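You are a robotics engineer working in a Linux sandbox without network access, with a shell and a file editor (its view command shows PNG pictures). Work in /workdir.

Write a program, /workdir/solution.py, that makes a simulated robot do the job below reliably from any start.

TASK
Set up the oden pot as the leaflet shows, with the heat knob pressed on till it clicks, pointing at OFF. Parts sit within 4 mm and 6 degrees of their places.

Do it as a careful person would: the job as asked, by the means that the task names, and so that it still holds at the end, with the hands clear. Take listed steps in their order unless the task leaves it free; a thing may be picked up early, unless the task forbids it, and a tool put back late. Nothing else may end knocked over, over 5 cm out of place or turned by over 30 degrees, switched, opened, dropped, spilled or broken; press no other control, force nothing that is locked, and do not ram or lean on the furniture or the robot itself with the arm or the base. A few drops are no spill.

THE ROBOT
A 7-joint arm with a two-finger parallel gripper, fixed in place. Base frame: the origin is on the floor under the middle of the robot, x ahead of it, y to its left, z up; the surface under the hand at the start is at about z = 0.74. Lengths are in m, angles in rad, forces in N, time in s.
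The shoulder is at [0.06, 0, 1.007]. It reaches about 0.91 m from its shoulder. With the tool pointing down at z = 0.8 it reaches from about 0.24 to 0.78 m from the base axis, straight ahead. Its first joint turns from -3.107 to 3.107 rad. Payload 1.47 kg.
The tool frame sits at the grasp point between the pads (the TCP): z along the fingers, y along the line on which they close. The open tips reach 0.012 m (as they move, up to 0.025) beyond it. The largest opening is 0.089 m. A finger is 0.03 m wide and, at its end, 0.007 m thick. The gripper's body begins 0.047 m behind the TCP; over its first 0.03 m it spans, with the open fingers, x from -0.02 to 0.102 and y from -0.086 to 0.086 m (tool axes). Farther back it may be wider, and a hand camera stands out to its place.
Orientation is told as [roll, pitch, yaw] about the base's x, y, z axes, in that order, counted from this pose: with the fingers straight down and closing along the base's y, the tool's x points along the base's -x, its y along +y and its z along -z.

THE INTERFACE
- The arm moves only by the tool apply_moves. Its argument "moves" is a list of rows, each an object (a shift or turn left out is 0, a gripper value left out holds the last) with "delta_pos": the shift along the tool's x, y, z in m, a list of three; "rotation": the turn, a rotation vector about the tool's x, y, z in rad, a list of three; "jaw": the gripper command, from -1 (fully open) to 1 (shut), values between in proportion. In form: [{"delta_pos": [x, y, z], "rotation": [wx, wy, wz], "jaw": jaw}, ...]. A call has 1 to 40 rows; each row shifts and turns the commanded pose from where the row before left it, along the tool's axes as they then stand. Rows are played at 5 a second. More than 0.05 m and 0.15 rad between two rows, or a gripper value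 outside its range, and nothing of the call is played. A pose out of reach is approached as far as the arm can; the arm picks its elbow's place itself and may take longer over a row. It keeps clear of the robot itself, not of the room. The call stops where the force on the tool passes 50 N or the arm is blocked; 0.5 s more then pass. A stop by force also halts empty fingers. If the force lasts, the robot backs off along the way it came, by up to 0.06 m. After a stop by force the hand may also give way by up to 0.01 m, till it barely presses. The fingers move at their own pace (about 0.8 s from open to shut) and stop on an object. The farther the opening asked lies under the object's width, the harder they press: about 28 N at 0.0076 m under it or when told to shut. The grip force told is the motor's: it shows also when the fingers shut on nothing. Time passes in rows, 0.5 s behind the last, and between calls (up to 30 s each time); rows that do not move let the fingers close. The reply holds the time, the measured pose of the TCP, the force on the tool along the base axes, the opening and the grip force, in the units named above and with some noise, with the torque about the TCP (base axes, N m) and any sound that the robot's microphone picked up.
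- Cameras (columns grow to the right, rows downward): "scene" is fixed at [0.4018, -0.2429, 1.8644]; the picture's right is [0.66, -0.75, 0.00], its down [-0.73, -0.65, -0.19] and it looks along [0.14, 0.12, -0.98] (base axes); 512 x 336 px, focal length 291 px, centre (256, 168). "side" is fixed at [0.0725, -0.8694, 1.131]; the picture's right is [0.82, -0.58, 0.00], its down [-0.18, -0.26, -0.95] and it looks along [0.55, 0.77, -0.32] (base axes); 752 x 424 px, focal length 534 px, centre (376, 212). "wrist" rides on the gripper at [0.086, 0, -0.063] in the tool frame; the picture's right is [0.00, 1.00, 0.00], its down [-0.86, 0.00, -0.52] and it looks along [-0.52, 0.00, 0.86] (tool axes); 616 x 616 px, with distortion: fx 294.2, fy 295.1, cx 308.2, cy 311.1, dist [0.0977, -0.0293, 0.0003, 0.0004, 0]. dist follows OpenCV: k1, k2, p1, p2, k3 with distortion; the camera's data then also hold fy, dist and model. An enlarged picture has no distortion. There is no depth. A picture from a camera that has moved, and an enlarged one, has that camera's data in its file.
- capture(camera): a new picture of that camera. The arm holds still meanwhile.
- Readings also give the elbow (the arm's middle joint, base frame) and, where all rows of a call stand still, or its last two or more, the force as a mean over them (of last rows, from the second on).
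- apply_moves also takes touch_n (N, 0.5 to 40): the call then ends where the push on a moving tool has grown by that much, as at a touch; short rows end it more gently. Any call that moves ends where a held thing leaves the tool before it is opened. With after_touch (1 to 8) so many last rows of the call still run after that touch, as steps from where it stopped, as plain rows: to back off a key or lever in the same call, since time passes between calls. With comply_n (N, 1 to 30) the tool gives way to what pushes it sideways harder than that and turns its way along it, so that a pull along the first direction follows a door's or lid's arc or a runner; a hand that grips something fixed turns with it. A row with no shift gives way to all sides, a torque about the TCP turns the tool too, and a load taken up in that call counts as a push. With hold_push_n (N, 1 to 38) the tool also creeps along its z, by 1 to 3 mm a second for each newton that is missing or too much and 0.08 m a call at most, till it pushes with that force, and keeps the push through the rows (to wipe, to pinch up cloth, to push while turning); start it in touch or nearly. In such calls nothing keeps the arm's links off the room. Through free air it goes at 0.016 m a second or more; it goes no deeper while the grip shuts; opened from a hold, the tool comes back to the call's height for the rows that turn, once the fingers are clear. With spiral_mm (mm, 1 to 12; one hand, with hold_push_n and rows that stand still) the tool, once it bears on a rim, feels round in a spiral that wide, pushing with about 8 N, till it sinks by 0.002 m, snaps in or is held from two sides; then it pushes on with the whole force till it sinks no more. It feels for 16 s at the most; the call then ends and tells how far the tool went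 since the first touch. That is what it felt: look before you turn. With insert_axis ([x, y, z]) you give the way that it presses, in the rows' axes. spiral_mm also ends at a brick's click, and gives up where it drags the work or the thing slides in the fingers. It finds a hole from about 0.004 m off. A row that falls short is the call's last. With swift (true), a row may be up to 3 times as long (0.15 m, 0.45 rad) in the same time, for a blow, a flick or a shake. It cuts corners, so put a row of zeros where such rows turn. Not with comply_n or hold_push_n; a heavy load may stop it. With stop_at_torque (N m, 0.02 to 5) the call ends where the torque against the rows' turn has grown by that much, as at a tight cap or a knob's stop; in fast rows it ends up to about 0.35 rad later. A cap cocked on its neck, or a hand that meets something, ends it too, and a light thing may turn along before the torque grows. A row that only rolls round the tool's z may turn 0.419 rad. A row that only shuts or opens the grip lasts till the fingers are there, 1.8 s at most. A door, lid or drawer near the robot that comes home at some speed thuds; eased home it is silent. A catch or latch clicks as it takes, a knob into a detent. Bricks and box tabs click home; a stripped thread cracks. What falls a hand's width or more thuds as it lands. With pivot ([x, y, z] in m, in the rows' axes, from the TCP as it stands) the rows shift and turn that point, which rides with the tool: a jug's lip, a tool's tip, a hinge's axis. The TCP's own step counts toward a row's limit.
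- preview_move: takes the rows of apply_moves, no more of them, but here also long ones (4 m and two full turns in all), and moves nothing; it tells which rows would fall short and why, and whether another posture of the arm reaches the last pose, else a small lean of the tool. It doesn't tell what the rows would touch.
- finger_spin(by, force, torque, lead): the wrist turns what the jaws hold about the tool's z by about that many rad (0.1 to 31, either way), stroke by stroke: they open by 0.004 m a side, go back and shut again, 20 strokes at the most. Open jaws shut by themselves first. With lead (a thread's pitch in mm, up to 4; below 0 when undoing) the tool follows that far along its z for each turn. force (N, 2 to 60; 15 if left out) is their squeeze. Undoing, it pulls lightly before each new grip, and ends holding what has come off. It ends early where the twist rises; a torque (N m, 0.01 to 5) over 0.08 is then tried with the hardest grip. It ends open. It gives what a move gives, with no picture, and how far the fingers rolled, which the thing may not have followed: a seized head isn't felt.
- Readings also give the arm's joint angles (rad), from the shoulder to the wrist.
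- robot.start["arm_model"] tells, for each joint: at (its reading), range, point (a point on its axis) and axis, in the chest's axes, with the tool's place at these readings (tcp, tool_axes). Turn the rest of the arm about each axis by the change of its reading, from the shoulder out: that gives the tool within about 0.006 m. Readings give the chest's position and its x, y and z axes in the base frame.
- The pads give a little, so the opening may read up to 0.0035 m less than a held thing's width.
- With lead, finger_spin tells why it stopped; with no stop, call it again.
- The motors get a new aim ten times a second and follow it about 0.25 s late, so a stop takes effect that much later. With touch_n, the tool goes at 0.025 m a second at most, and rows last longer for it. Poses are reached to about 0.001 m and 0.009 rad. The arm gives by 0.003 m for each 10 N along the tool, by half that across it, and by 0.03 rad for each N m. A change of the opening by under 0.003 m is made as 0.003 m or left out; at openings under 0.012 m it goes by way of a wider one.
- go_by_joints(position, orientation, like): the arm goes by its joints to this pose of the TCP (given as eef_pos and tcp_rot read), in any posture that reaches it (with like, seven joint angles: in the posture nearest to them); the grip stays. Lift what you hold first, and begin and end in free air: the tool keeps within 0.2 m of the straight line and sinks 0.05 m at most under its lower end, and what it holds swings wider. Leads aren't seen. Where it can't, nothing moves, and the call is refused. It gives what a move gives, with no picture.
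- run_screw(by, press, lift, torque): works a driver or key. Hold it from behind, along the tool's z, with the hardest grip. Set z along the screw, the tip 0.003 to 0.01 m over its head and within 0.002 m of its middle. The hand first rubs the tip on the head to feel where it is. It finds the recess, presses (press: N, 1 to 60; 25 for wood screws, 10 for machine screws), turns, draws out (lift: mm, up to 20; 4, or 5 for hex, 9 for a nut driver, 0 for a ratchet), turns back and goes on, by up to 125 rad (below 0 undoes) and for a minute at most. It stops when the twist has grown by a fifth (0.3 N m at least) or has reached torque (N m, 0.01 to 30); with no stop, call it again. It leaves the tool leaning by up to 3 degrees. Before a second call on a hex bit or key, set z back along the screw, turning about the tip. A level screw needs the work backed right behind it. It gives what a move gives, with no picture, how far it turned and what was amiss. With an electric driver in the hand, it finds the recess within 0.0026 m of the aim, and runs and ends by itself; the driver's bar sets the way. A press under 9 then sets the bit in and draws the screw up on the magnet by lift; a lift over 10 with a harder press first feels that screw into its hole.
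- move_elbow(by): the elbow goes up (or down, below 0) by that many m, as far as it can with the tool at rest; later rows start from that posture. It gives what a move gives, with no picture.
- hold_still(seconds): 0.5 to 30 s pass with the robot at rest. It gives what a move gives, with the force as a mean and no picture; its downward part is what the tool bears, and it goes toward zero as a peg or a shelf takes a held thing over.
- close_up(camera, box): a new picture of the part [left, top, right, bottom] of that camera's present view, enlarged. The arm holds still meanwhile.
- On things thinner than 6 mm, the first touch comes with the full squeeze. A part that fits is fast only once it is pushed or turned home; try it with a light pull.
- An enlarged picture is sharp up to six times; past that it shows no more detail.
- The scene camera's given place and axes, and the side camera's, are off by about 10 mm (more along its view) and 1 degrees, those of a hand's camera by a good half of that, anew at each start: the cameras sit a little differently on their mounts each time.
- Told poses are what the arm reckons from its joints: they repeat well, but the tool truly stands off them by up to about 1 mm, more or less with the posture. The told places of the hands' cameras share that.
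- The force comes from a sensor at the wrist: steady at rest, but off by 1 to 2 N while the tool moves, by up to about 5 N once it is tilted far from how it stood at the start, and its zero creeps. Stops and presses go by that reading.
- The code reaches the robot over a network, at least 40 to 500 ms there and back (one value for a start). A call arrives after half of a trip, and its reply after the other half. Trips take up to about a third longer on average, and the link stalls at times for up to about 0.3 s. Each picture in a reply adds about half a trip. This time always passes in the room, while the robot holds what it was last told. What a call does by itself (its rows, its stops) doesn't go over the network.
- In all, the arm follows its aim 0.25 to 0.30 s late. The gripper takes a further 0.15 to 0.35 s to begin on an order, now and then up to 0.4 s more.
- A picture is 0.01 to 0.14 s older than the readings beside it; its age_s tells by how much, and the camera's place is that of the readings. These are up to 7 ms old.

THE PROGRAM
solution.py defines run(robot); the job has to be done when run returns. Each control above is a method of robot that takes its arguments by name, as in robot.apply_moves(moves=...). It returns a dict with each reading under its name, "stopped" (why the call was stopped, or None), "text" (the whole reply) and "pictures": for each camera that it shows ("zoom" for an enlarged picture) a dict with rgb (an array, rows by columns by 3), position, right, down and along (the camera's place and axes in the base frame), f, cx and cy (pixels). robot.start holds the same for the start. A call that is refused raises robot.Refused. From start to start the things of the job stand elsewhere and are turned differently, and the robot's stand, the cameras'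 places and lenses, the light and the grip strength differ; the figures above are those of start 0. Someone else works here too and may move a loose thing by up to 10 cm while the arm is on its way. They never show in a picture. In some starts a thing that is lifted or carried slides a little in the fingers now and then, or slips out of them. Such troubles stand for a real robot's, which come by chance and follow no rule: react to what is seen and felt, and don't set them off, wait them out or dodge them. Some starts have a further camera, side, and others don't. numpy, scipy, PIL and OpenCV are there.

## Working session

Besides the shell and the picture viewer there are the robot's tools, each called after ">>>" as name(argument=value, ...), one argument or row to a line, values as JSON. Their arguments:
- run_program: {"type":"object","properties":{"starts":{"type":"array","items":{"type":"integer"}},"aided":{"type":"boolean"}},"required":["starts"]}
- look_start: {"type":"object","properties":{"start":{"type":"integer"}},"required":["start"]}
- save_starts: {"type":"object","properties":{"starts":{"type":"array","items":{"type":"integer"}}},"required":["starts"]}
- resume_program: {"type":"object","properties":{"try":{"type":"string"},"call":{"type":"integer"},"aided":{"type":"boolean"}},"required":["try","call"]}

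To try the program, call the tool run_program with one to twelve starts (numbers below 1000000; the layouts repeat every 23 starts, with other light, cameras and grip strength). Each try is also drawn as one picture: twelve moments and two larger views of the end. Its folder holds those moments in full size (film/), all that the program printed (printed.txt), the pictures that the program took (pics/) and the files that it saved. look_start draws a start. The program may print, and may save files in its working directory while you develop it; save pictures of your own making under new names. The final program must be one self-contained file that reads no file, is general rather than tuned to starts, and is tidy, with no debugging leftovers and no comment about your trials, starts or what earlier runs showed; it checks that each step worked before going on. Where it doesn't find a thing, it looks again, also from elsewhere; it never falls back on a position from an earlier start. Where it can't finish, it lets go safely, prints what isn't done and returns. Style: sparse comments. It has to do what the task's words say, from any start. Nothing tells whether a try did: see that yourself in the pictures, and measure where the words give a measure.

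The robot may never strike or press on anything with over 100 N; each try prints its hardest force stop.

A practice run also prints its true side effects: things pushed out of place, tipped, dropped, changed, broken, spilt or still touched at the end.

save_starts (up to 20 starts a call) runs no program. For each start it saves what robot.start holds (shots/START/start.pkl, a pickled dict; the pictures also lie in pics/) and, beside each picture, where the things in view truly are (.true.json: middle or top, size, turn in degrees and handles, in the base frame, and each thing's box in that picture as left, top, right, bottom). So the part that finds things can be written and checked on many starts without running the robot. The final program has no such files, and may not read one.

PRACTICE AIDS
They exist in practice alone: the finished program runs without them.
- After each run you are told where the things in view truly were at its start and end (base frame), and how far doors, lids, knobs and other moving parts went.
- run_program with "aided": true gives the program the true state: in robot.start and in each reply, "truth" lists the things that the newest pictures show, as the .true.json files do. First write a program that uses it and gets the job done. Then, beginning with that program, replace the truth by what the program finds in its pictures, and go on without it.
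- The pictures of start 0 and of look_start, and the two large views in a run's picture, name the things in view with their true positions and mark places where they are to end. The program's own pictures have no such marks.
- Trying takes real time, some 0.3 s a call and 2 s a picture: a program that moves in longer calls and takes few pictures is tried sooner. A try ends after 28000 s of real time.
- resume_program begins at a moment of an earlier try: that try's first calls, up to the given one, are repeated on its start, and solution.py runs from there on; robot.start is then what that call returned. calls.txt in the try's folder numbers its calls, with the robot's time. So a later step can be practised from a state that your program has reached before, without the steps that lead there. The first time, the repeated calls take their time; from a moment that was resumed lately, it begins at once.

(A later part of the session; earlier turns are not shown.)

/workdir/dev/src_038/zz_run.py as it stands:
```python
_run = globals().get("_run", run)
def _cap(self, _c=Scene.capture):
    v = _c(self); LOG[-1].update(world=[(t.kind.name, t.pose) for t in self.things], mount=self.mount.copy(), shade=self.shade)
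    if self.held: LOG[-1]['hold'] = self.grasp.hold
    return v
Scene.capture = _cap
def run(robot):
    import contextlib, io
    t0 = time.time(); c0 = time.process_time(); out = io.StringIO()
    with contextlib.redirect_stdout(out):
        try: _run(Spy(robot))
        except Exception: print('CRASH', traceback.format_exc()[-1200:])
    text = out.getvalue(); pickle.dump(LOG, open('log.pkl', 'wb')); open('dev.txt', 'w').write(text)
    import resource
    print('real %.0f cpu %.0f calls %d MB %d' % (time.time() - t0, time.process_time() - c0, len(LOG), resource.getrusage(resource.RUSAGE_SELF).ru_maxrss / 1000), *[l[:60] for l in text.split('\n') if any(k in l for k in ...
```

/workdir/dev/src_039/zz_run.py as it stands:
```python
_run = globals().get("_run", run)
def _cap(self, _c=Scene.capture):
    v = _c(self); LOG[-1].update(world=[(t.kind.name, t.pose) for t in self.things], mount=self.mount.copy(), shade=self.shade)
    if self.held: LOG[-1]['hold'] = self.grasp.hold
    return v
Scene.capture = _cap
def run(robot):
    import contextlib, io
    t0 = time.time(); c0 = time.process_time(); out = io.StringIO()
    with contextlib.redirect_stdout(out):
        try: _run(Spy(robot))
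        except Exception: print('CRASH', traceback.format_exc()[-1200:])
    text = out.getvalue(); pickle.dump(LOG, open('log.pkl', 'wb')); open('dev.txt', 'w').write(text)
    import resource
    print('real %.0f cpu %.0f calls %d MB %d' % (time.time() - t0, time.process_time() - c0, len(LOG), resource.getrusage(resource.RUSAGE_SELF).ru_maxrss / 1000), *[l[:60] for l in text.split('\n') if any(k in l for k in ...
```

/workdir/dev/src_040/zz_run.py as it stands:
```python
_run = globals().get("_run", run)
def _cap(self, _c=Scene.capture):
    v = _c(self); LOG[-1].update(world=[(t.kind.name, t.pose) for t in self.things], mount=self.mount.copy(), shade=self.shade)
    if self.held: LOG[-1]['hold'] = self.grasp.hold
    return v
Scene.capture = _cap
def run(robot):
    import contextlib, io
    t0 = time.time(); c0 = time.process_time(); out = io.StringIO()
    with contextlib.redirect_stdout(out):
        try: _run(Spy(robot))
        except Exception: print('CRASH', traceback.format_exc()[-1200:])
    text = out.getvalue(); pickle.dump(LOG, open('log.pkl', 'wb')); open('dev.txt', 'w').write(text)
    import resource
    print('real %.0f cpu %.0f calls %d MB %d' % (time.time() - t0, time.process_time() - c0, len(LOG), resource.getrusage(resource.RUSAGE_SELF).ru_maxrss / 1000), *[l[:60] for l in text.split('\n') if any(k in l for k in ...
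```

```bash
cd /workdir/runs; grep -vE "tried again|: error|pot s|refit|: $" 042_start301/dev.txt | cut -c1-200 | head -64; grep "long divider: fetch" 042_start301/dev.txt | tail -4 | cut -c1-200
```

```text
24/5 long divider: find s-0.97 q0.38 err [ 1.3 68.4  0.6] y-43.1 t8/90 <<<
24/5 long divider: find fallen s1.53 q0.74 err [-9.   5.3  4.7] y-19.9 t92/90 <<<
37/11 long divider: measure free s2.55 q0.67 moved [ 9.2 -4.6 -5.9] err [ 0.6  0.5 -0.1] y-18.9 t90/90 <<<
41/13 sake warmer: measure s1.64 q0.91 moved [ 0.3  0.2 -0. ] err [0.7 0.4 0.5] y-0.0 t0/0
41/13 sake warmer: aside [ 0.55 -0.29  0.74]
45/13 oden heater: unwind [ 0.82  0.27 -1.14  1.3   0.25  1.72 -0.17]
49/14 sake warmer: confirm s0.00 q0.83 moved [-0.4 -0.3  0.2] err [0.3 0.  0.7] y0.0 t0/0
58/15 sake warmer: hold s0.00 q0.86 moved [0.5 0.  0.4] err [1.2 0.3 1.1] y-0.0 t0/0
61/15 sake warmer: lowered h 0.7 spot [0. 0. 0.]
75/21 long divider: measure free s2.65 q0.64 moved [ 0.2 -0.1  0.4] err [0.7 0.4 0.1] y-19.2 t90/90 <<<
79/23 sake warmer: measure s1.13 q0.88 moved [-0.2 -0.3 -0.7] err [ 0.8 -0.2  0.5] y0.0 t0/0
79/23 long divider: fetch [45.    0.    1.57 27.7  56.   68.    0.    2.   -1.57] [ 0.59 -0.1   0.78  0.13  0.31 -0.39] -> [ 0.29 -0.6   0.86  0.   -0.   -0.38]
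95/24 long divider: lowered h -1.3 spot [0. 0. 0.]
110/30 long divider: measure free s2.50 q0.69 moved [0.2 0.6 1.1] err [1.2 0.3 0.5] y0.5 t90/90
110/30 long divider: final [45.    0.    1.57 30.    3.   15.    0.    0.    0.  ] [ 0.28 -0.69  0.84  1.38 -0.74 -0.49] -> [ 0.32 -0.09  0.82  0.18 -0.08  1.17]
122/30 oden heater: unwind [ 0.64  0.31 -1.26  1.31  0.3   1.72 -0.21]
132/31 long divider: lower h 61.2 f [-0.2  -0.16 -0.46]
135/31 long divider: lower h 59.6 f [-0.41  0.17 -0.24]
138/31 long divider: lower h 57.6 f [-0.15 -0.58  1.98]
139/31 long divider: lowered h 57.6 spot [109.31  -7.87  -0.64]
   !! 140 apply_moves None stopped in row 5: it sank and bears again, or is held from two sides; the commanded pose is now the measured one
140/31 long divider: spiral [-0.42 -2.43 44.66]  it sank and bears again, or is h
144/31 long divider: lower h 44.6 f [-0.58 -0.04  3.27]
145/31 long divider: lowered h 44.6 spot [55.31  7.58 -2.32]
146/31 long divider: spiral [ 0.8  -2.5  43.66] 
150/31 long divider: lower h 43.7 f [2.65 0.17 2.95]
151/31 long divider: lowered h 43.7 spot [60.29 -4.07 -2.34]
152/31 long divider: spiral [-2.4   1.7  42.96] 
156/31 long divider: lower h 43.2 f [ 0.15 -0.83  3.08]
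157/31 long divider: lowered h 43.2 spot [20.78 23.25 -0.97]
157/31 long divider: TROUBLE it does not go in
162/31 oden heater: unwind [ 1.77 -0.43 -1.71  1.3  -0.43  1.76  0.29]
setting down: the arm could not unwind
166/31 long divider: lower h 173.3 f [-0.13  0.24  0.41]
169/31 long divider: lower h 167.4 f [-0.09  0.21  0.26]
172/31 long divider: lower h 166.4 f [-0.44  0.15  0.64]
175/31 long divider: lower h 164.2 f [-0.16  0.48  0.22]
178/31 long divider: lower h 158.6 f [0.03 0.41 0.06]
181/31 long divider: lower h 156.4 f [-0.31  0.25  0.33]
184/31 long divider: lower h 153.5 f [-0.26  0.32  0.04]
187/31 long divider: lower h 150.8 f [-0.51  0.35  0.15]
187/31 long divider: lowered h 150.8 spot [0. 0. 0.]
194/31 oden heater: unwind [ 1.94 -0.43 -1.71  1.29 -0.43  1.77  0.28]
208/37 long divider: measure free s-0.39 q0.28 moved [-24.1  -5.7  -2.2] err [-11.2  32.5  74.3] y0.6 t23/96 <<<
220/40 long divider: find s-0.74 q0.39 err [121.1 301.5 -14.2] y-58.0 t17/96 <<<
220/40 long divider: find fallen s2.40 q0.83 err [ 0.8 -0.3  1.9] y-30.7 t98/96 <<<
223/40 oden heater: unwind [ 0.76  0.27 -1.1   1.3   0.24  1.72 -0.17]
236/46 long divider: measure free s2.57 q0.67 moved [-0.5  0.5 -2.1] err [0.6 0.  0.5] y-29.6 t96/96 <<<
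241/48 long divider: push [-0.01 -0.04  0.  ] from [ 0.46 -0.42  0.82  0.29  0.06 -2.95] True
263/54 long divider: measure free s2.62 q0.69 moved [  8.    2.9 -11.7] err [ 1.1 -0.1  0.4] y-20.8 t97/97 <<<
263/54 long divider: fetch [-96.     0.     1.57  49.     3.    15.     0.     1.45   0.  ] [ 0.39 -0.66  0.81  0.6  -1.09 -1.18] -> [ 0.18 -0.03  0.84 -1.57  0.02  3.13]
276/54 oden heater: unwind [-0.35  0.15  0.03  1.31 -0.01  1.7   0.  ]
285/55 long divider: lowered h 0.1 spot [0. 0. 0.]
303/61 long divider: measure free s2.61 q0.70 moved [ 0.3 -0.1 -0.2] err [ 0.2 -0.3  0.5] y-0.2 t90/90
303/61 long divider: final [45.    0.    1.57 30.    3.   15.    0.    0.    0.  ] [ 0.25 -0.75  0.84  1.05 -1.17 -0.84] -> [ 0.32 -0.07  0.82 -0.   -0.    1.14]
309/61 oden heater: unwind [ 1.73 -0.48 -1.63  1.29 -0.5   1.79  0.34]
319/61 oden heater: unwind [-2.13 -0.16  0.22  3.07  1.25  1.58 -1.36]
319/61 long divider: TROUBLE the arm could not unwind
326/62 long divider: lowered h -0.2 spot [0. 0. 0.]
342/68 long divider: measure free s2.53 q0.73 moved [-1.1 -1.   0.1] err [-0.4 -0.8  0.5] y0.1 t90/90
342/68 long divider: final [45.    0.    1.57 30.    3.   15.    0.    0.    0.  ] [ 0.25 -0.76  0.84  1.06 -1.16 -0.83] -> [ 0.32 -0.07  0.82 -0.   -0.    1.14]
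353/68 oden heater: unwind [-2.02 -0.15  0.1   3.06  1.23  1.56 -1.36]
353/68 long divider: TROUBLE the arm could not unwind
360/69 long divider: lowered h -0.0 spot [0. 0. 0.]
79/23 long divider: fetch [45.    0.    1.57 27.7  56.   68.    0.    2.   -1.57] [ 0.59 -0.1   0.78  0.13  0.31 -0.39] -> [ 0.29 -0.6   0.86  0.   -0.   -0.38]
263/54 long divider: fetch [-96.     0.     1.57  49.     3.    15.     0.     1.45   0.  ] [ 0.39 -0.66  0.81  0.6  -1.09 -1.18] -> [ 0.18 -0.03  0.84 -1.57  0.02  3.13]
```

```bash
cd /workdir/dev; ls; ls src; wc -l src/*; cat build.sh; cat final.py
```

```text
D.pkl
base0.py
base1.py
build.sh
cal14.pkl
cal2_14.pkl
cal_005_start21.pkl
cal_006_start14.pkl
cals.pkl
chk.py
e1.py
ed.py
er.py
er2.py
final.py
i0.pkl
i1.pkl
lib.py
m.py
m2.py
m3.py
m4.py
m_heater.py
m_parts.py
mont.py
n.sh
o0.txt
o1.txt
off.py
panrows.pkl
par.sh
plantest.py
rel.py
resume.txt
src
src_014
src_017
src_020
src_028
src_030
src_031
src_033
src_036
src_038
src_039
src_040
st.py
t1.py
t10.py
t11.py
t12.py
t13.py
t14.py
t15.py
t16.py
t17.py
t18.py
t19.py
t2.py
t20.py
t21.py
t22.py
t23.py
t24.py
t25.py
t26.py
t27.py
t28.py
t29.py
t3.py
t30.py
t31.py
t32.py
t33.py
t34.py
t35.py
t36.py
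t37.py
t38.py
t39.py
t4.py
t40.py
t41.py
t42.py
t43.py
t44.py
t45.py
t46.py
t47.py
t48.py
t5.py
t50.py
t51.py
t52.py
t53.py
t54.py
t55.py
t56.py
t6.py
t7.py
t8.py
t9.py
tr.py
tt.py
world0.pkl
world1.pkl
a_geom.py
b_kinds.py
c_arm.py
d_view.py
e_plan.py
f_find.py
g_job.py
x1.py
x2.py
x3.py
x_drops.py
x_resume.py
y_truth.py
z_aid.py
zz_run.py
   215 src/a_geom.py
   157 src/b_kinds.py
   149 src/c_arm.py
   139 src/d_view.py
   182 src/e_plan.py
   248 src/f_find.py
   889 src/g_job.py
    38 src/x1.py
    12 src/x2.py
    15 src/x3.py
    36 src/x_drops.py
    26 src/x_resume.py
    38 src/y_truth.py
    46 src/z_aid.py
    15 src/zz_run.py
  2205 total
cd /workdir/dev/src && cat [a-g]_*.py z_aid.py $1 zz_run.py > /workdir/solution.py && python -c "import ast;ast.parse(open('/workdir/solution.py').read())" && python -m pyflakes /workdir/solution.py 2>/dev/null | head
import glob,re,ast,sys
text=''
for f in sorted(glob.glob('/workdir/dev/src/[a-g]_*.py')):
    text+=''.join(l for l in open(f) if not l.lstrip().startswith('note(')).strip('\n')+'\n\n\n'
text=re.sub(r'\n{4,}','\n\n\n',text).rstrip('\n')+'\n'
tree=ast.parse(text); assert 'note(' not in text
for fn in ast.walk(tree):
    if isinstance(fn,ast.FunctionDef):
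        st={n.id for n in ast.walk(fn) if isinstance(n,ast.Name) and isinstance(n.ctx,ast.Store)}|{a.arg for a in fn.args.args}
        ld={n.id for n in ast.walk(fn) if isinstance(n,ast.Name) and isinstance(n.ctx,ast.Load)}
        if st-ld-{'_','self'}: print('unused in',fn.name,st-ld-{'_','self'})
for w in set(re.findall(r'(?:def |class |^|self\.|import |, )([A-Za-z_]\w+)',text,re.M)):
    if len(re.findall(r'\b%s\b'%w,text))==1 and (re.search(r'(def|class) %s\b'%w,text) or re.search(r'^%s\b'%w,text,re.M) or 'self.'+w in text): print('once',w)
open(sys.argv[1] if len(sys.argv)>1 else '/workdir/solution.py','w').write(text)
L=text.split('\n'); print(len(L),'lines; longest',max(map(len,L)),'over 130:',sum(len(l)>130 for l in L),'over 120:',sum(len(l)>120 for l in L))
```

```bash
cd /workdir/dev; cat src/c_arm.py
```

```text
# ---------------------------------------------------------------- the arm

def tip_reach(width):
    """How far the fingertips stand beyond the TCP at an opening."""
    return np.interp(width / MM, [0, 12, 34, 50, 70, 89], [24.7, 25.3, 24.8, 23.1, 18.9, 12.5]) * MM


def finger_solids(width):
    """Each finger is a pad, a rib on its back and a knuckle."""
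    half, tip = width / MM / 2, tip_reach(width) / MM
    parts = [box(-15, 15, half, half + 7.3, tip - 38, tip), box(-7, 7, half, half + 15, tip - 38, tip - 8),
             Solid(oblong(-15, 15, half, half + 15, tip - 38), oblong(-15, 15, half, half + 42, -47))]
    return parts + [Solid(part.first * [1, -1, 1], part.second * [1, -1, 1]) for part in parts]


PALM = np.vstack([solid.skin(0.015) for solid in (box(-25, 25, -86, 86, -85, -47), box(0, 104, -30, 30, -95, -45),
                                                  drum(48, 48, -270, -85))])
BALL = unit(np.array([p for p in product(np.linspace(-1, 1, 7), repeat=3) if max(map(abs, p)) == 1 and p[2] <= 0]))
FELL_SHORT = 'the arm fell short'


class Arm:
    def __init__(self, robot):
        self.robot = robot
        start, model = robot.start, robot.start['arm_model']
        chest = frame(start['chest position'], np.array(start['chest axes']).T)
        self.zero, self.limits = np.array(model['at']), np.array(model['range'])
        self.pivots, self.axes = apply(chest, model['point']), unit(np.array(model['axis']) @ chest[:3, :3].T)
        self.tool = chest @ frame(model['tcp'], Rotation.from_matrix(np.array(model['tool_axes']).T).as_matrix())
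        self.sounds = []
        self.read(start)
        self.aim = self.pose

    def forward(self, joints):
        R, shift, pivots, axes = np.eye(3), np.zeros(3), [], []
        for pivot, axis, angle in zip(self.pivots, self.axes, joints - self.zero):
            pivots.append(R @ pivot + shift)
            axes.append(R @ axis)
            R = R @ turn(axis * angle)
            shift = pivots[-1] - R @ pivot
        return frame(shift, R) @ self.tool, np.array(pivots), np.array(axes)

    def solve(self, T):
        """Joint angles for a pose with the elbow up, or None where it is too near the arm's limits."""
        _, azimuth, _, _, _, heading = to_polar(T)
        joints = np.array([azimuth, 0.3, 0, 1.4, 0, 1.3, -heading])
        for _ in range(25):
            now, pivots, axes = self.forward(joints)
            error = np.r_[T[:3, 3] - now[:3, 3], cv2.Rodrigues(T[:3, :3] @ now[:3, :3].T)[0].ravel()]
            if np.abs(error).max() < 1e-4:
                inside = np.all(joints > self.limits[:, 0] + 0.1) and np.all(joints < self.limits[:, 1] - 0.1)
                return joints if inside and joints[3] > 0.66 and joints[5] > 0.12 and abs(joints[6]) < 2.7 else None
            jacobian = np.vstack([np.cross(axes, now[:3, 3] - pivots).T, axes.T])
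            jacobian[:, 2] = 0
            step = jacobian.T @ np.linalg.solve(jacobian @ jacobian.T + 1e-5 * np.eye(6), error)
            joints += step * min(1, 0.4 / np.abs(step).max())
            joints[3] = max(joints[3], 0.5)
        return None

    def within_reach(self, T):
        """The pose, leaned outward or righted as far as it takes to reach it."""
        state = to_polar(T)
        for angle, way in product(np.arange(0, 1.2, 0.04), ([0, 1], unit(state[3:5]))):
            leaned = from_polar(state - angle * np.r_[0, 0, 0, way, 0])
            if self.solve(leaned) is not None:
                return leaned
        return T

    def link_points(self, joints):
        pivots = self.forward(joints)[1]
        wrist, elbow = pivots[5], pivots[3]
        return np.vstack([wrist + 0.075 * BALL] + [wrist + s * (elbow - wrist) + 0.06 * BALL for s in (0.25, 0.5)])

    def read(self, reply):
        R = Rotation.from_euler('xyz', reply['tcp_rot']).as_matrix() @ np.diag([-1.0, 1, -1])
        self.reply, self.pose, self.width = reply, frame(reply['eef_pos'], R), reply['width']
        self.joints = np.array(reply['joint angles'])
        self.sounds += [reply['heard']] if reply.get('heard') else []
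        return reply

    def jump(self, T):
        """Goes to a pose by the joints, which also sets the posture right."""
        joints = self.solve(T)
        angles = Rotation.from_matrix(T[:3, :3] @ np.diag([-1.0, 1, -1])).as_euler('xyz')
        try:
            reply = self.robot.go_by_joints(position=T[:3, 3].tolist(), orientation=angles.tolist(),
                                            like=None if joints is None else joints.tolist())
        except self.robot.Refused:
            return False
        self.read(reply)
        self.aim = self.pose if reply['stopped'] else T
        return not reply['stopped']

    def play(self, poses, **options):
        """Runs through the poses, a row each; tells why it was stopped, if it was."""
        for first in range(0, len(poses), 40):
            batch = [self.aim] + list(poses[first:first + 40])
            steps = [inverse(a) @ b for a, b in zip(batch, batch[1:])]
            rows = [{'delta_pos': step[:3, 3].tolist(), 'rotation': rotvec(step).tolist()} for step in steps]
            stopped = self.read(self.robot.apply_moves(moves=rows, **options))['stopped']
            self.aim = batch[-1]
            if 'out of reach' in self.reply['text'] or np.linalg.norm((self.aim - self.pose)[:3, 3]) > 0.03:
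                stopped = stopped or FELL_SHORT
            if stopped:
                kept = np.linalg.norm(rotvec(inverse(self.aim) @ self.pose)) < 0.012
                self.aim = frame(self.pose[:3, 3], (self.aim if kept else self.pose)[:3, :3])
                return stopped
        return None

    def line(self, T, pace=0.02, **options):
        shift, twist = T[:3, 3] - self.aim[:3, 3], rotvec(inverse(self.aim) @ T)
        count = int(max(np.linalg.norm(shift) / pace, np.linalg.norm(twist) / 0.07)) + 1
        shares = np.arange(1, count + 1) / count
        return self.play([frame(self.aim[:3, 3] + s * shift, self.aim[:3, :3] @ turn(s * twist)) for s in shares], **options)

    def settle(self, T):
        """Goes to a nearby pose and takes out any drift between the aim and the measured pose."""
        for _ in range(3):
            stopped = self.line(T, touch_n=10)
            error = inverse(T) @ self.pose
            if stopped or (np.linalg.norm(error[:3, 3]) < 0.001 and np.linalg.norm(rotvec(error)) < 0.01):
                return stopped
            self.aim = self.pose
        return None

    def set_opening(self, width):
        self.read(self.robot.apply_moves(moves=[{'jaw': float(np.clip(1 - width / 0.0445, -1, 1))}, {}]))
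        return self.width

    def feel(self):
        """The force and the torque on the resting tool."""
        reply = self.read(self.robot.hold_still(seconds=0.5))
        return np.array([reply['mean force'], reply['ft_torque']])


def spread(states, pace):
    """Rows through polar waypoints, easing off at each one."""
    poses = []
    for a, b in zip(states, states[1:]):
        change = b - a
        length = max(np.linalg.norm(change[:3] * [1, max(a[0], b[0]), 1]) / pace,
                     (abs(change[1] + change[5]) + np.linalg.norm(change[3:5]) + 0.5 * abs(change[1])) / (2.8 * pace))
        if length > 0.01:
            weights = np.ones(int(length) + 2)
            weights[[0, -1]] = 0.5
            poses += [from_polar(a + share * change) for share in np.cumsum(weights) / weights.sum()]
    return poses
```

```bash
cd /workdir/dev; sed -n 1,450p src/g_job.py
```

```text
# ---------------------------------------------------------------- the scene

SEARCH_ORDER = (HEATER, LEAFLET, PAN, PIERCED, PLAIN, STAND, LONG, SHORT, BASKET, WARMER, MUSTARD, KNOB)
THREE_SIDES = ((-1.5, 0.5, 0.0), (0.0, 0.2, 0.7), (1.5, 0.5, 0.0))  # heading, slant and lean


class Scene:
    """Knows where the things are, and moves the hand among them to look."""

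    def __init__(self, robot):
        self.robot, self.arm, self.mount = robot, Arm(robot), np.zeros(6)
        self.heater, self.leaflet, self.stand = Thing(HEATER), Thing(LEAFLET), Thing(STAND)
        self.parts = [Thing(kind) for kind in (KNOB, PAN, LONG, SHORT, SHORT, BASKET, PIERCED, PLAIN, WARMER, MUSTARD)]
        self.knob, self.pan, *self.dividers, self.basket, self.pierced, self.plain, self.warmer, self.mustard = self.parts
        self.things = [self.heater, self.leaflet, self.stand] + self.parts
        self.held, self.grasp, self.span, self.recheck, self.fences = None, None, 0.0, False, []
        self.shade, self.outline, self.spots = None, None, None

    def around(self, *left_out):
        return [thing for thing in self.things if thing.pose is not None and thing not in left_out]

    def relief(self, margin):
        """The heights to keep clear of; while a thing is missing, it may stand anywhere."""
        missing = [thing.kind.height for thing in self.parts if thing.pose is None]
        return Relief(self.around(self.held) + self.fences, margin, TABLE + max(missing, default=0))

    # ---- moving

    def hand_points(self):
        points = [PALM] + [solid.skin(0.012) for solid in finger_solids(self.arm.width)]
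        return np.vstack(points + ([apply(self.grasp.hold, self.held.kind.skin)] if self.held else []))

    def expect(self, stopped):
        """Makes sure that a move ran through, and that the hand still holds what it held."""
        if self.held:
            self.held.pose = self.arm.pose @ self.grasp.hold
            if self.arm.width < 0.4 * self.grasp.grip.width * MM or 'left the tool' in (self.arm.reply['stopped'] or ''):
                back = (self.grasp.tool - self.arm.pose)[:2, 3]
                self.held.pose = shifted(self.held.pose, *(unit(back) * min(np.linalg.norm(back), 0.05)))
                self.held.lose()
                self.held, self.recheck = None, True
                raise Trouble('it slipped out of the fingers')
            if abs(self.arm.width - self.span) > 0.003:
                self.grasp, self.span = self.grasp._replace(sag=self.held.kind.height), self.arm.width
                raise Trouble('it has shifted in the fingers')
        if stopped:
            raise Trouble(stopped)

    def travel(self, goal):
        """Goes to a pose, with a second try if a joint comes to its end on the way."""
        if abs(self.arm.joints[2]) > (1.3 if self.held else 0.9):
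            self.unwind()
        if self.cross(goal):
            self.unwind()
            self.expect(self.cross(goal))

    def unwind(self):
        """Brings the elbow back up, with the hand high over the table."""
        high = from_polar([0.5, to_polar(self.arm.aim)[1] / 2, TABLE + 0.42, 0, 0, 0])
        self.cross(high)
        note('unwind %s' % self.arm.joints, self.heater, None)
        if self.arm.pose[2, 3] < TABLE + 0.25 or not self.arm.jump(high):
            raise Trouble('the arm could not unwind')
        self.expect(None)

    def cross(self, goal):
        """Rises, crosses over everything near the robot, and comes down on the goal. Tells if it fell short."""
        arm, relief, points = self.arm, self.relief(0.025), self.hand_points()
        start, end = to_polar(arm.aim), to_polar(goal)
        height, clearance = min(start[2], end[2]), 0.03 + self.grasp.sag if self.held else 0.018
        for _ in range(6):
            first, last = [state if state[2] >= height else to_polar(arm.within_reach(from_polar(np.r_[state[:2], height, state[3:]])))
                           for state in (start, end)]
            middle = [first, last]
            if abs(first[1] - last[1]) > 0.25 or abs(first[5] - last[5]) > 0.6:
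                middle[1:1] = [np.r_[0.6, state[1:3], state[3:5] / 2, state[5]] for state in (first, last) if state[0] > 0.63]
            gaps = [relief.gap(apply(T, points)) for T in [from_polar(first)] + spread(middle, 0.03)]
            for joints in [arm.solve(from_polar(state)) for state in middle]:
                gaps += [] if joints is None else [relief.gap(arm.link_points(joints))]
            if min(gaps) > clearance:
                break
            height += min(clearance + 0.003 - min(gaps), 0.1)
        pace = 0.032 if self.held else 0.046
        stopped = arm.play(spread([start] + middle, pace))
        if not stopped:
            self.expect(None)
            stopped = arm.play(spread([last, end], pace), touch_n=10) or arm.settle(goal)
        self.expect(None if stopped == FELL_SHORT else stopped)
        return stopped

    def viewpoint(self, point, distance, heading, slant=0.3, lean=0.0, side=0.0):
        """A free tool pose that has a point in view: slant is the line of sight's angle to the fingers."""
        relief, points = self.relief(0.025), self.hand_points()
        azimuth = to_polar(frame(point, DOWN))[1]
        options = product((0, 0.05, 0.1, 0.16, 0.24), (0, 0.1, -0.1, 0.2, -0.2, 0.3, 0.45, 0.6, 0.75, 0.9), (1, 0.5, 0), (0, 0.25))
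        options = sorted(options, key=lambda o: 8 * o[0] + abs(o[1] - lean) + abs(heading) * (1 - o[2]) + 2 * o[3])
        for more, outward, share, ahead in options:
            sight = unit(np.array([-np.tan(slant - ahead), np.tan(side), 1]))
            R = from_polar([0, azimuth, 0, 0, -outward, share * np.clip(heading, -2.3, 2.3)])[:3, :3]
            T = frame(point - R @ (CAMERA[:3, 3] + (distance + more) * sight), R)
            if 0.23 < to_polar(T)[0] < 0.7 + 0.08 * outward and relief.gap(apply(T, points)) > 0.025:
                joints = self.arm.solve(T)
                if joints is not None and 0.85 < joints[3] < 2.7 and joints[5] > 0.25:
                    return T
        raise Trouble('there is no place to look from')

    # ---- looking

    def capture(self):
        return View(self.robot.capture(camera='wrist')['pictures']['wrist'], self.mount, self.arm.pose, self.arm.width)

    def enlarge(self, view, thing):
        pixels = view.project(apply(thing.pose, thing.kind.skin))
        low, high = pixels.min(0).clip(0, view.size), pixels.max(0).clip(0, view.size)
        half = np.clip((high - low).max() / 2 + 15, 60, view.size.min() / 2)
        middle = ((low + high) / 2).clip(half, view.size - half)
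        reply = self.robot.close_up(camera='wrist', box=[int(v) for v in np.r_[middle - half, middle + half]])
        return View(reply['pictures']['zoom'], self.mount, view.tool, view.width)

    def look_at(self, thing, heading, slant=0.3, lean=0.0):
        """A wide and an enlarged view of a thing."""
        kind = thing.kind
        point = apply(thing.pose, [0, 0, kind.height * 0.8])
        self.travel(self.viewpoint(point, max(0.17, 2.1 * kind.radius), heading, slant, lean))
        view = self.capture()
        return [view, self.enlarge(view, thing)]

    def sweep(self, number):
        """Pictures of the whole table, from other places for each number."""
        views = []
        radius, height, lean, azimuths = ((0.5, 0.44, 0.45, (0.6, -0.1, -0.8)), (0.6, 0.38, 0.6, (-0.9, -0.45, 0.1, 0.5)),
                                          (0.4, 0.36, 0.3, (0.8, 0.25, -0.4, -1.0)))[number % 3]
        for azimuth in azimuths:
            T = from_polar([radius, azimuth, TABLE + height, 0, -lean, 0])
            if self.shade is not None or views or not self.arm.jump(T):
                self.travel(T)
            views.append(self.capture())
        return views

    def map_table(self, views):
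        """Finds the table's colour and outline."""
        self.shade = table_shade(views)
        x, y = np.meshgrid(np.arange(0.1, 1.2, 0.012), np.arange(-0.95, 0.95, 0.012))
        spots = np.c_[x.ravel(), y.ravel(), np.full(x.size, TABLE)]
        bare = np.any([view.clues(self.shade).besides([]).bareness(spots) > 0 for view in views], axis=0)
        bare = cv2.morphologyEx(bare.reshape(x.shape).astype(np.uint8), cv2.MORPH_OPEN, np.ones((5, 5))).ravel() > 0
        if bare.sum() < 500:
            raise Trouble('the table is not in sight')
        self.outline = cv2.convexHull(spots[bare, :2].astype(np.float32))
        self.spots = np.array([spot for spot in spots if self.inset(spot) > 0 and np.hypot(*spot[:2]) < 1.05])
        corners = cv2.boxPoints(cv2.minAreaRect(self.outline))
        for a, b in zip(corners, np.roll(corners, -1, 0)):
            out = (a + b) / 2 - corners.mean(0)
            if abs(out[1]) > abs(out[0]):
                self.fences.append(Thing(FENCE, upright(*(a + b) / 2, TABLE, np.arctan2(out[1], out[0]))))

    def inset(self, spot):
        return cv2.pointPolygonTest(self.outline, (float(spot[0]), float(spot[1])), True)

    def unoccupied(self, others):
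        """Which spots of the table lie clear of these things."""
        return Relief(others, 0.008).under(self.spots) < TABLE + 0.001

    def find(self, kind, views, others, step=0.008):
        """Seeks a thing that stands on the table, or a divider in the stand."""
        if kind in (LONG, SHORT):
            if self.stand.pose is None:
                return NOTHING
            steps = [[x, y * MM, 0.01, roll, 0, 0] for x in np.arange(-0.04, 0.041, 0.004) for _, y in SLOTS for roll in (-0.07, 0, 0.07)]
            return match(kind, self.stand.pose @ nudges(np.array(steps)), views, others, self.shade, SLOTTED, step=0.003)
        yaws = np.arange(-0.9, 0.9, 0.06) if kind is LEAFLET else None
        return match(kind, uprights(kind, self.spots[self.unoccupied(others)], yaws), views, others, self.shade, step=step)

    def find_fallen(self, thing, views):
        """Seeks a thing in any pose: near where it was last, and wherever something unknown covers the table."""
        kind, others = thing.kind, self.around()
        near = (thing.last @ kind.middle)[:2, 3] + RANDOM.normal(size=(160000, 2)) * RANDOM.choice([0.03, 0.07, 0.14], (160000, 1))
        bareness = np.array([view.clues(self.shade).besides(others).bareness(self.spots) for view in views])
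        odds = 1 + 200 * ((bareness.min(0) < 0) & (bareness.max(0) <= 0) & self.unoccupied(others))
        far = RANDOM.choice(self.spots, 80000, p=odds / odds.sum())[:, :2] + RANDOM.uniform(-0.008, 0.008, (80000, 2))
        spots = np.vstack([near, far])
        spots = spots[Relief([other for other in others if other is self.leaflet], 0).under(spots) < TABLE + 0.03]
        poses = tumbled(kind, spots, yaw_of(thing.last), Relief(others, 0.002))
        return match(kind, poses, views, others, self.shade, FREE, count=60)

    def find_rack(self, views):
        """Seeks the stand with all three dividers in it."""
        found = self.find(RACK, views, self.around(self.stand))
        note('find rack', self.stand, found)
        if found.score > 1 and found.quality > 0.5:
            self.stand.pose, self.stand.sure = found.pose, True
            for part, (_, y) in zip(self.dividers, SLOTS):
                part.pose, part.sure = found.pose @ frame((0, y * MM, 0.01), turn([-0.07, 0, 0])), True

    def recognise(self, views):
        """Seeks all that is missing, the large things first."""
        for thing in sorted(self.things, key=lambda thing: SEARCH_ORDER.index(thing.kind)):
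            if thing is self.stand and all(part.pose is None for part in self.dividers):
                self.find_rack(views)
            if thing.pose is None:
                found = self.find(thing.kind, views, self.around())
                note('find', thing, found)
                if thing in self.parts and thing.last is not None:
                    fallen = self.find_fallen(thing, views)
                    note('find fallen', thing, fallen)
                    if (fallen.score > 0.9 or fallen.merit() > 1.85) and fallen.merit() > found.merit() + 0.3:
                        found = fallen
                if found.score > 0.45 and found.quality > 0.3:
                    thing.pose, thing.sure = found.pose, found.score > 1.3

    def survey(self):
        views = self.sweep(0)
        self.map_table(views)
        for number in range(1, 5):
            found = self.find(HEATER, views[-4:], [], step=0.015)
            if found.score > 0:
                self.heater.pose = found.pose
                self.leaflet.pose = self.find(LEAFLET, views[-4:], [], step=0.015).pose
                if self.calibrate():
                    break
            views = self.sweep(number)
        else:
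            raise Trouble('the heater was not found')
        self.leaflet.lose()
        for number in (1, 2, None):
            self.recognise(views)
            if number is None or len(self.around()) == len(self.things):
                break
            views = self.sweep(number)

    def calibrate(self):
        """Looks at the heater from all round, to learn how the camera sits on the hand."""
        wide, enlarged, middle = [], [], apply(self.heater.pose, [0, 0, 0.06])
        for heading, distance, slant, side in ((-2.0, 0.3, 0.3, 0), (-1.0, 0.4, 0.1, 0.45), (0, 0.25, 0.55, 0),
                                               (0, 0.42, 0.3, -0.5), (1.0, 0.4, 0.0, 0), (2.0, 0.3, 0.3, 0)):
            self.travel(self.viewpoint(middle, distance, heading, slant, side=side))
            wide.append(self.capture())
            enlarged.append(self.enlarge(wide[-1], self.heater))
        found = fit_mount(self.heater.pose, wide, enlarged, self.shade)
        note('mount %s' % (self.mount / MM), self.heater, found)
        if found.quality < 0.7:
            self.mount[:] = 0
            return False
        self.heater.pose = found.pose
        return True

    def square_heading(self, thing):
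        """The heading nearest to outward from which a thing's long side lies across the picture."""
        return wrap(yaw_of(thing.pose) + PI / 2 - to_polar(upright(*thing.pose[:3, 3]) @ frame(R=DOWN))[1], PI)

    def refit(self, thing, views):
        """Takes up a small shift of a standing thing; tells the share of its edges that were seen."""
        pose, quality = polish(thing.kind, thing.pose, views, self.around(thing), LEVEL * [0.1, 0.1, 1, 1, 1, 0.03])
        note('refit', thing, Match(0, quality, pose))
        if quality > 0.4:
            thing.pose = pose
        return quality

    def move_pot(self, pose):
        """Takes a new pose for the heater, and the parts in it along."""
        change = pose @ inverse(self.heater.pose)
        for thing in [self.heater] + [part for part in self.parts if part.placed]:
            thing.pose = straight(change @ thing.pose)

    def follow_pot(self, views):
        """Measures the heater anew, and the part that guides the next ones; tells whether they were where they had been."""
        pose, guide = self.heater.pose, self.pierced if self.pierced.placed else self.pan
        pose, quality = fit(HEATER, pose, views, self.around(self.heater), (pose, LEVEL * [0.15, 0.15, 1, 1, 1, 0.05]))
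        note('pot', self.heater, Match(0, quality, pose))
        if quality > 0.4:
            self.move_pot(pose)
        return max(quality, self.refit(guide, views) if guide.placed else 0) > 0.4

    def find_pot(self):
        """Looks for the heater where it is not as expected."""
        pot = [self.heater] + [part for part in self.parts if part.placed]
        for side in THREE_SIDES:
            views = self.look_at(self.heater, *side)
            if self.follow_pot(views):
                return
            found = match(joined(pot), scatter(HEATER, self.heater.pose, 0.108, 0.012), views[:1], self.around(*pot), self.shade, step=0.012)
            note('find pot', self.heater, found)
            if found.quality > 0.55 and found.score > 0.6:
                return self.move_pot(found.pose)
        self.recheck = True
        raise Trouble('the heater was not found again')

    def in_slot(self, thing, views):
        """The poses that a divider can have in its slot of the stand."""
        before = self.stand.pose
        found = match(STAND, scatter(STAND, before, 0.024), views, self.around(self.stand), self.shade, step=0.004, count=8)
        note('stand', self.stand, found)
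        if found.quality > 0.45:
            self.stand.pose = min(variants(STAND, found.pose), key=lambda T: abs(wrap(yaw_of(T) - yaw_of(before))))
        x, y, _ = (inverse(before) @ thing.pose)[:3, 3]
        slot = min((slot * MM for _, slot in SLOTS), key=lambda slot: abs(slot - y))
        return self.stand.pose @ nudges(np.array([[x + more * MM, slot + 0.007 * roll, 0.01, roll, 0, 0]
                                                  for more in range(-32, 33, 2) for roll in np.linspace(-0.14, 0.14, 9)]))

    def measure(self, thing):
        """Finds the exact pose of a thing that is about where it was expected. Gives the views, if it is there."""
        kind, pose, others = thing.kind, thing.pose, self.around(thing)
        standing = tilt_of(pose) < 0.08 and abs(pose[2, 3] - TABLE) < 0.005
        slotted = (kind in (LONG, SHORT) and tilt_of(pose) < 0.2 and abs(pose[2, 3] - TABLE - 0.01) < 0.003
                   and self.stand.pose is not None and np.linalg.norm((pose - self.stand.pose)[:2, 3]) < 0.07)
        if standing or slotted:
            heading = self.square_heading(thing) if kind in (LONG, SHORT, PAN) else 0
            views = self.look_at(thing, heading) + (self.look_at(thing, heading, 0.1, 0.6) if kind in (LONG, SHORT) else [])
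            poses = scatter(kind, upright(*pose[:2, 3], TABLE, yaw_of(pose)), 0.012) if standing else self.in_slot(thing, views)
            found = match(kind, poses, views, others, self.shade, LEVEL if standing else SLOTTED, step=0.004, count=12)
            note('measure', thing, found)
            if found.quality > 0.45 and found.score + 2 * found.quality > 2.1:
                thing.pose, thing.sure = found.pose, True
                return views
        views = [view for side in THREE_SIDES for view in self.look_at(thing, *side)]
        shakes = nudges(RANDOM.normal(size=(600, 6)) * [0.005, 0.005, 0.005, 0.1, 0.05, 2 if kind is KNOB else 0.05])
        found = match(kind, pose @ kind.middle @ shakes @ inverse(kind.middle), views[1::2], others, self.shade, FREE, 0.004, 12)
        note('measure free', thing, found)
        if found.quality > 0.4 and found.score + 2 * found.quality > 2.2:
            thing.pose, thing.sure = found.pose, True
            return views
        thing.lose()
        return None

    def seek(self, thing):
        """Looks for a missing thing: by turns round where it was last and all over the table."""
        number, thing.searches = thing.searches % 6, thing.searches + 1
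        self.arm.set_opening(0.089)
        if number > 1 and thing in self.dividers:
            # One divider may have been taken for another.
            for other in self.dividers:
                if not other.placed:
                    other.lose()
        if thing.last is None or number % 2:
            views = self.sweep(number)
        else:
            views, point = [], np.r_[(thing.last @ thing.kind.middle)[:2, 3], TABLE + 0.04]
            for heading, slant, lean in THREE_SIDES:
                self.travel(self.viewpoint(point, 0.32 + 0.04 * number, heading + 0.25 * number, 0.8 * slant, lean))
                views.append(self.capture())
        self.doubt(views)
        self.recognise(views)
        if not thing.sure and not all([self.measure(other) for other in self.doubtful(thing) if other.pose is not None]):
            self.recognise(views)

    def in_sight(self, thing, views):
        near = [view for view in views if np.linalg.norm((view.told - thing.pose)[:3, 3]) < 0.55]
        return sum(len(view.shown(thing.kind, thing.pose, self.around(thing))) for view in near) > 0.3 * len(thing.kind.edges)

    def doubt(self, views):
        """Marks the loose things that the pictures do not show where they were."""
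        for thing in self.around(self.heater, self.leaflet):
            kind, pose, others = thing.kind, thing.pose, self.around(thing)
            if not thing.placed and self.in_sight(thing, views):
                if fit(kind, pose, views, others, (pose, FREE / 8), spans=(0.004, 0.002, 0.001))[1] < 0.25:
                    note('doubted', thing, None)
                    thing.doubt()

    def doubtful(self, besides):
        return [thing for thing in [self.stand] + self.parts if not thing.sure and thing is not besides]

    def locate(self, thing, searches=9):
        """Measures a thing, and seeks it if need be. Gives the views, or None if it is not found."""
        for number in range(searches + 1):
            views = thing.pose is not None and self.measure(thing)
            if views:
                return views
            if number < searches:
                self.seek(thing)
        return None

    def study(self, thing):
        """Measures a thing, and makes sure of the others. Gives the views."""
        for _ in range(2):
            views = self.locate(thing)
            if not views:
                raise Stuck(f'the {thing.kind.name} was not found')
            self.doubt(views[::2])
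            for other in self.doubtful(thing):
                self.locate(other, 2)
            if thing.pose is not None:
                return views
        raise Trouble('it was lost from sight')


# ---------------------------------------------------------------- the job

PAD = frame((0, 0, 0.012))
HUNG = (PAN, LONG, SHORT, BASKET)  # the camera cannot tell how far these have slid in the fingers


class Job(Scene):
    """Takes the parts and sets them in their places."""

    # ---- places

    def place_of(self, thing):
        heater, kind = self.heater.pose, thing.kind
        if kind in (KNOB, PAN, MUSTARD):
            spot = {KNOB: (119, -45, 71), PAN: (-31, 0, 24), MUSTARD: (119, 42, 70)}[kind]
            return heater @ frame(np.array(spot) * MM)
        if kind is WARMER:
            spot = apply(heater, [-103.6 * MM, 39.3 * MM, 0])
            hole = apply(self.pierced.pose, [-16.3 * MM, 39.3 * MM, 0]) if self.pierced.placed else spot
            return upright(*(hole[:2] + np.clip((spot - hole)[:2] / 2, -0.0007, 0.0007)), TABLE + 27.5 * MM)
        pan = self.place_of(self.pan)
        if self.pan.placed:
            # The pan has some play. Parts follow it fully where they fit closely, and else half way.
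            shares = {LONG: (1, 1), SHORT: (1, 1), BASKET: (0.5, 0.5)}.get(kind, (1, 0.5))
            pan = pan @ upright(*shares * (inverse(pan) @ self.pan.pose)[:2, 3], 0, shares[1] * yaw_of(self.misfit(self.pan)))
        if kind is SHORT:
            return pan @ upright((36.2 if thing is self.dividers[1] else -36.2) * MM, 0, 3.5 * MM, PI / 2)
        spot = {LONG: (0, 0, 3.5), BASKET: (72.3, -39.4, 3.5), PIERCED: (-55.7, 0, 65), PLAIN: (55.8, 0, 65)}[kind]
        return pan @ frame(np.array(spot) * MM)

    def nearest_place(self, thing, pose):
        """The thing's place, turned as near to a pose as it may be."""
        place, period = self.place_of(thing), thing.kind.period
        twist = yaw_of(pose) - yaw_of(place)
        return place @ frame(R=about_z(twist - (wrap(twist, period) if period else 0)))

    def misfit(self, thing):
        return inverse(self.nearest_place(thing, thing.pose)) @ thing.pose

    def in_place(self, thing, slack=0.0035):
        error = self.misfit(thing)
        note('error %s %.1f' % (error[:3, 3] / MM, np.degrees(yaw_of(error))), thing, None)
        twist = 0.07 if thing is not self.knob else 0.09 if self.clicked() else 0.3
        return np.linalg.norm(error[:2, 3]) < slack and abs(error[2, 3]) < 0.003 and tilt_of(error) < 0.08 and abs(yaw_of(error)) < twist

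    def inspect(self, newest=None):
        views = self.look_at(self.heater, self.square_heading(self.heater))
        if self.follow_pot(views):
            self.review(views[1:], newest)
        else:
            self.find_pot()
        return views

    def sits(self, thing):
        """Looks at the pot and tells whether the thing is in its place."""
        kind, views = thing.kind, self.inspect(thing)
        place = self.nearest_place(thing, thing.pose)
        views, others = [views[0], self.enlarge(views[0], Thing(kind, place))], self.around(thing)
        level, quality = polish(kind, place, views, others, LEVEL / 4)
        free = fit(kind, level, views, others, (level @ kind.middle, FREE / 4))
        note('check free %.2f' % free[1], thing, Match(0, quality, level))
        if quality > max(0.5 if kind in (LONG, SHORT) else 0.68, free[1] - 0.1):
            thing.pose = level
```

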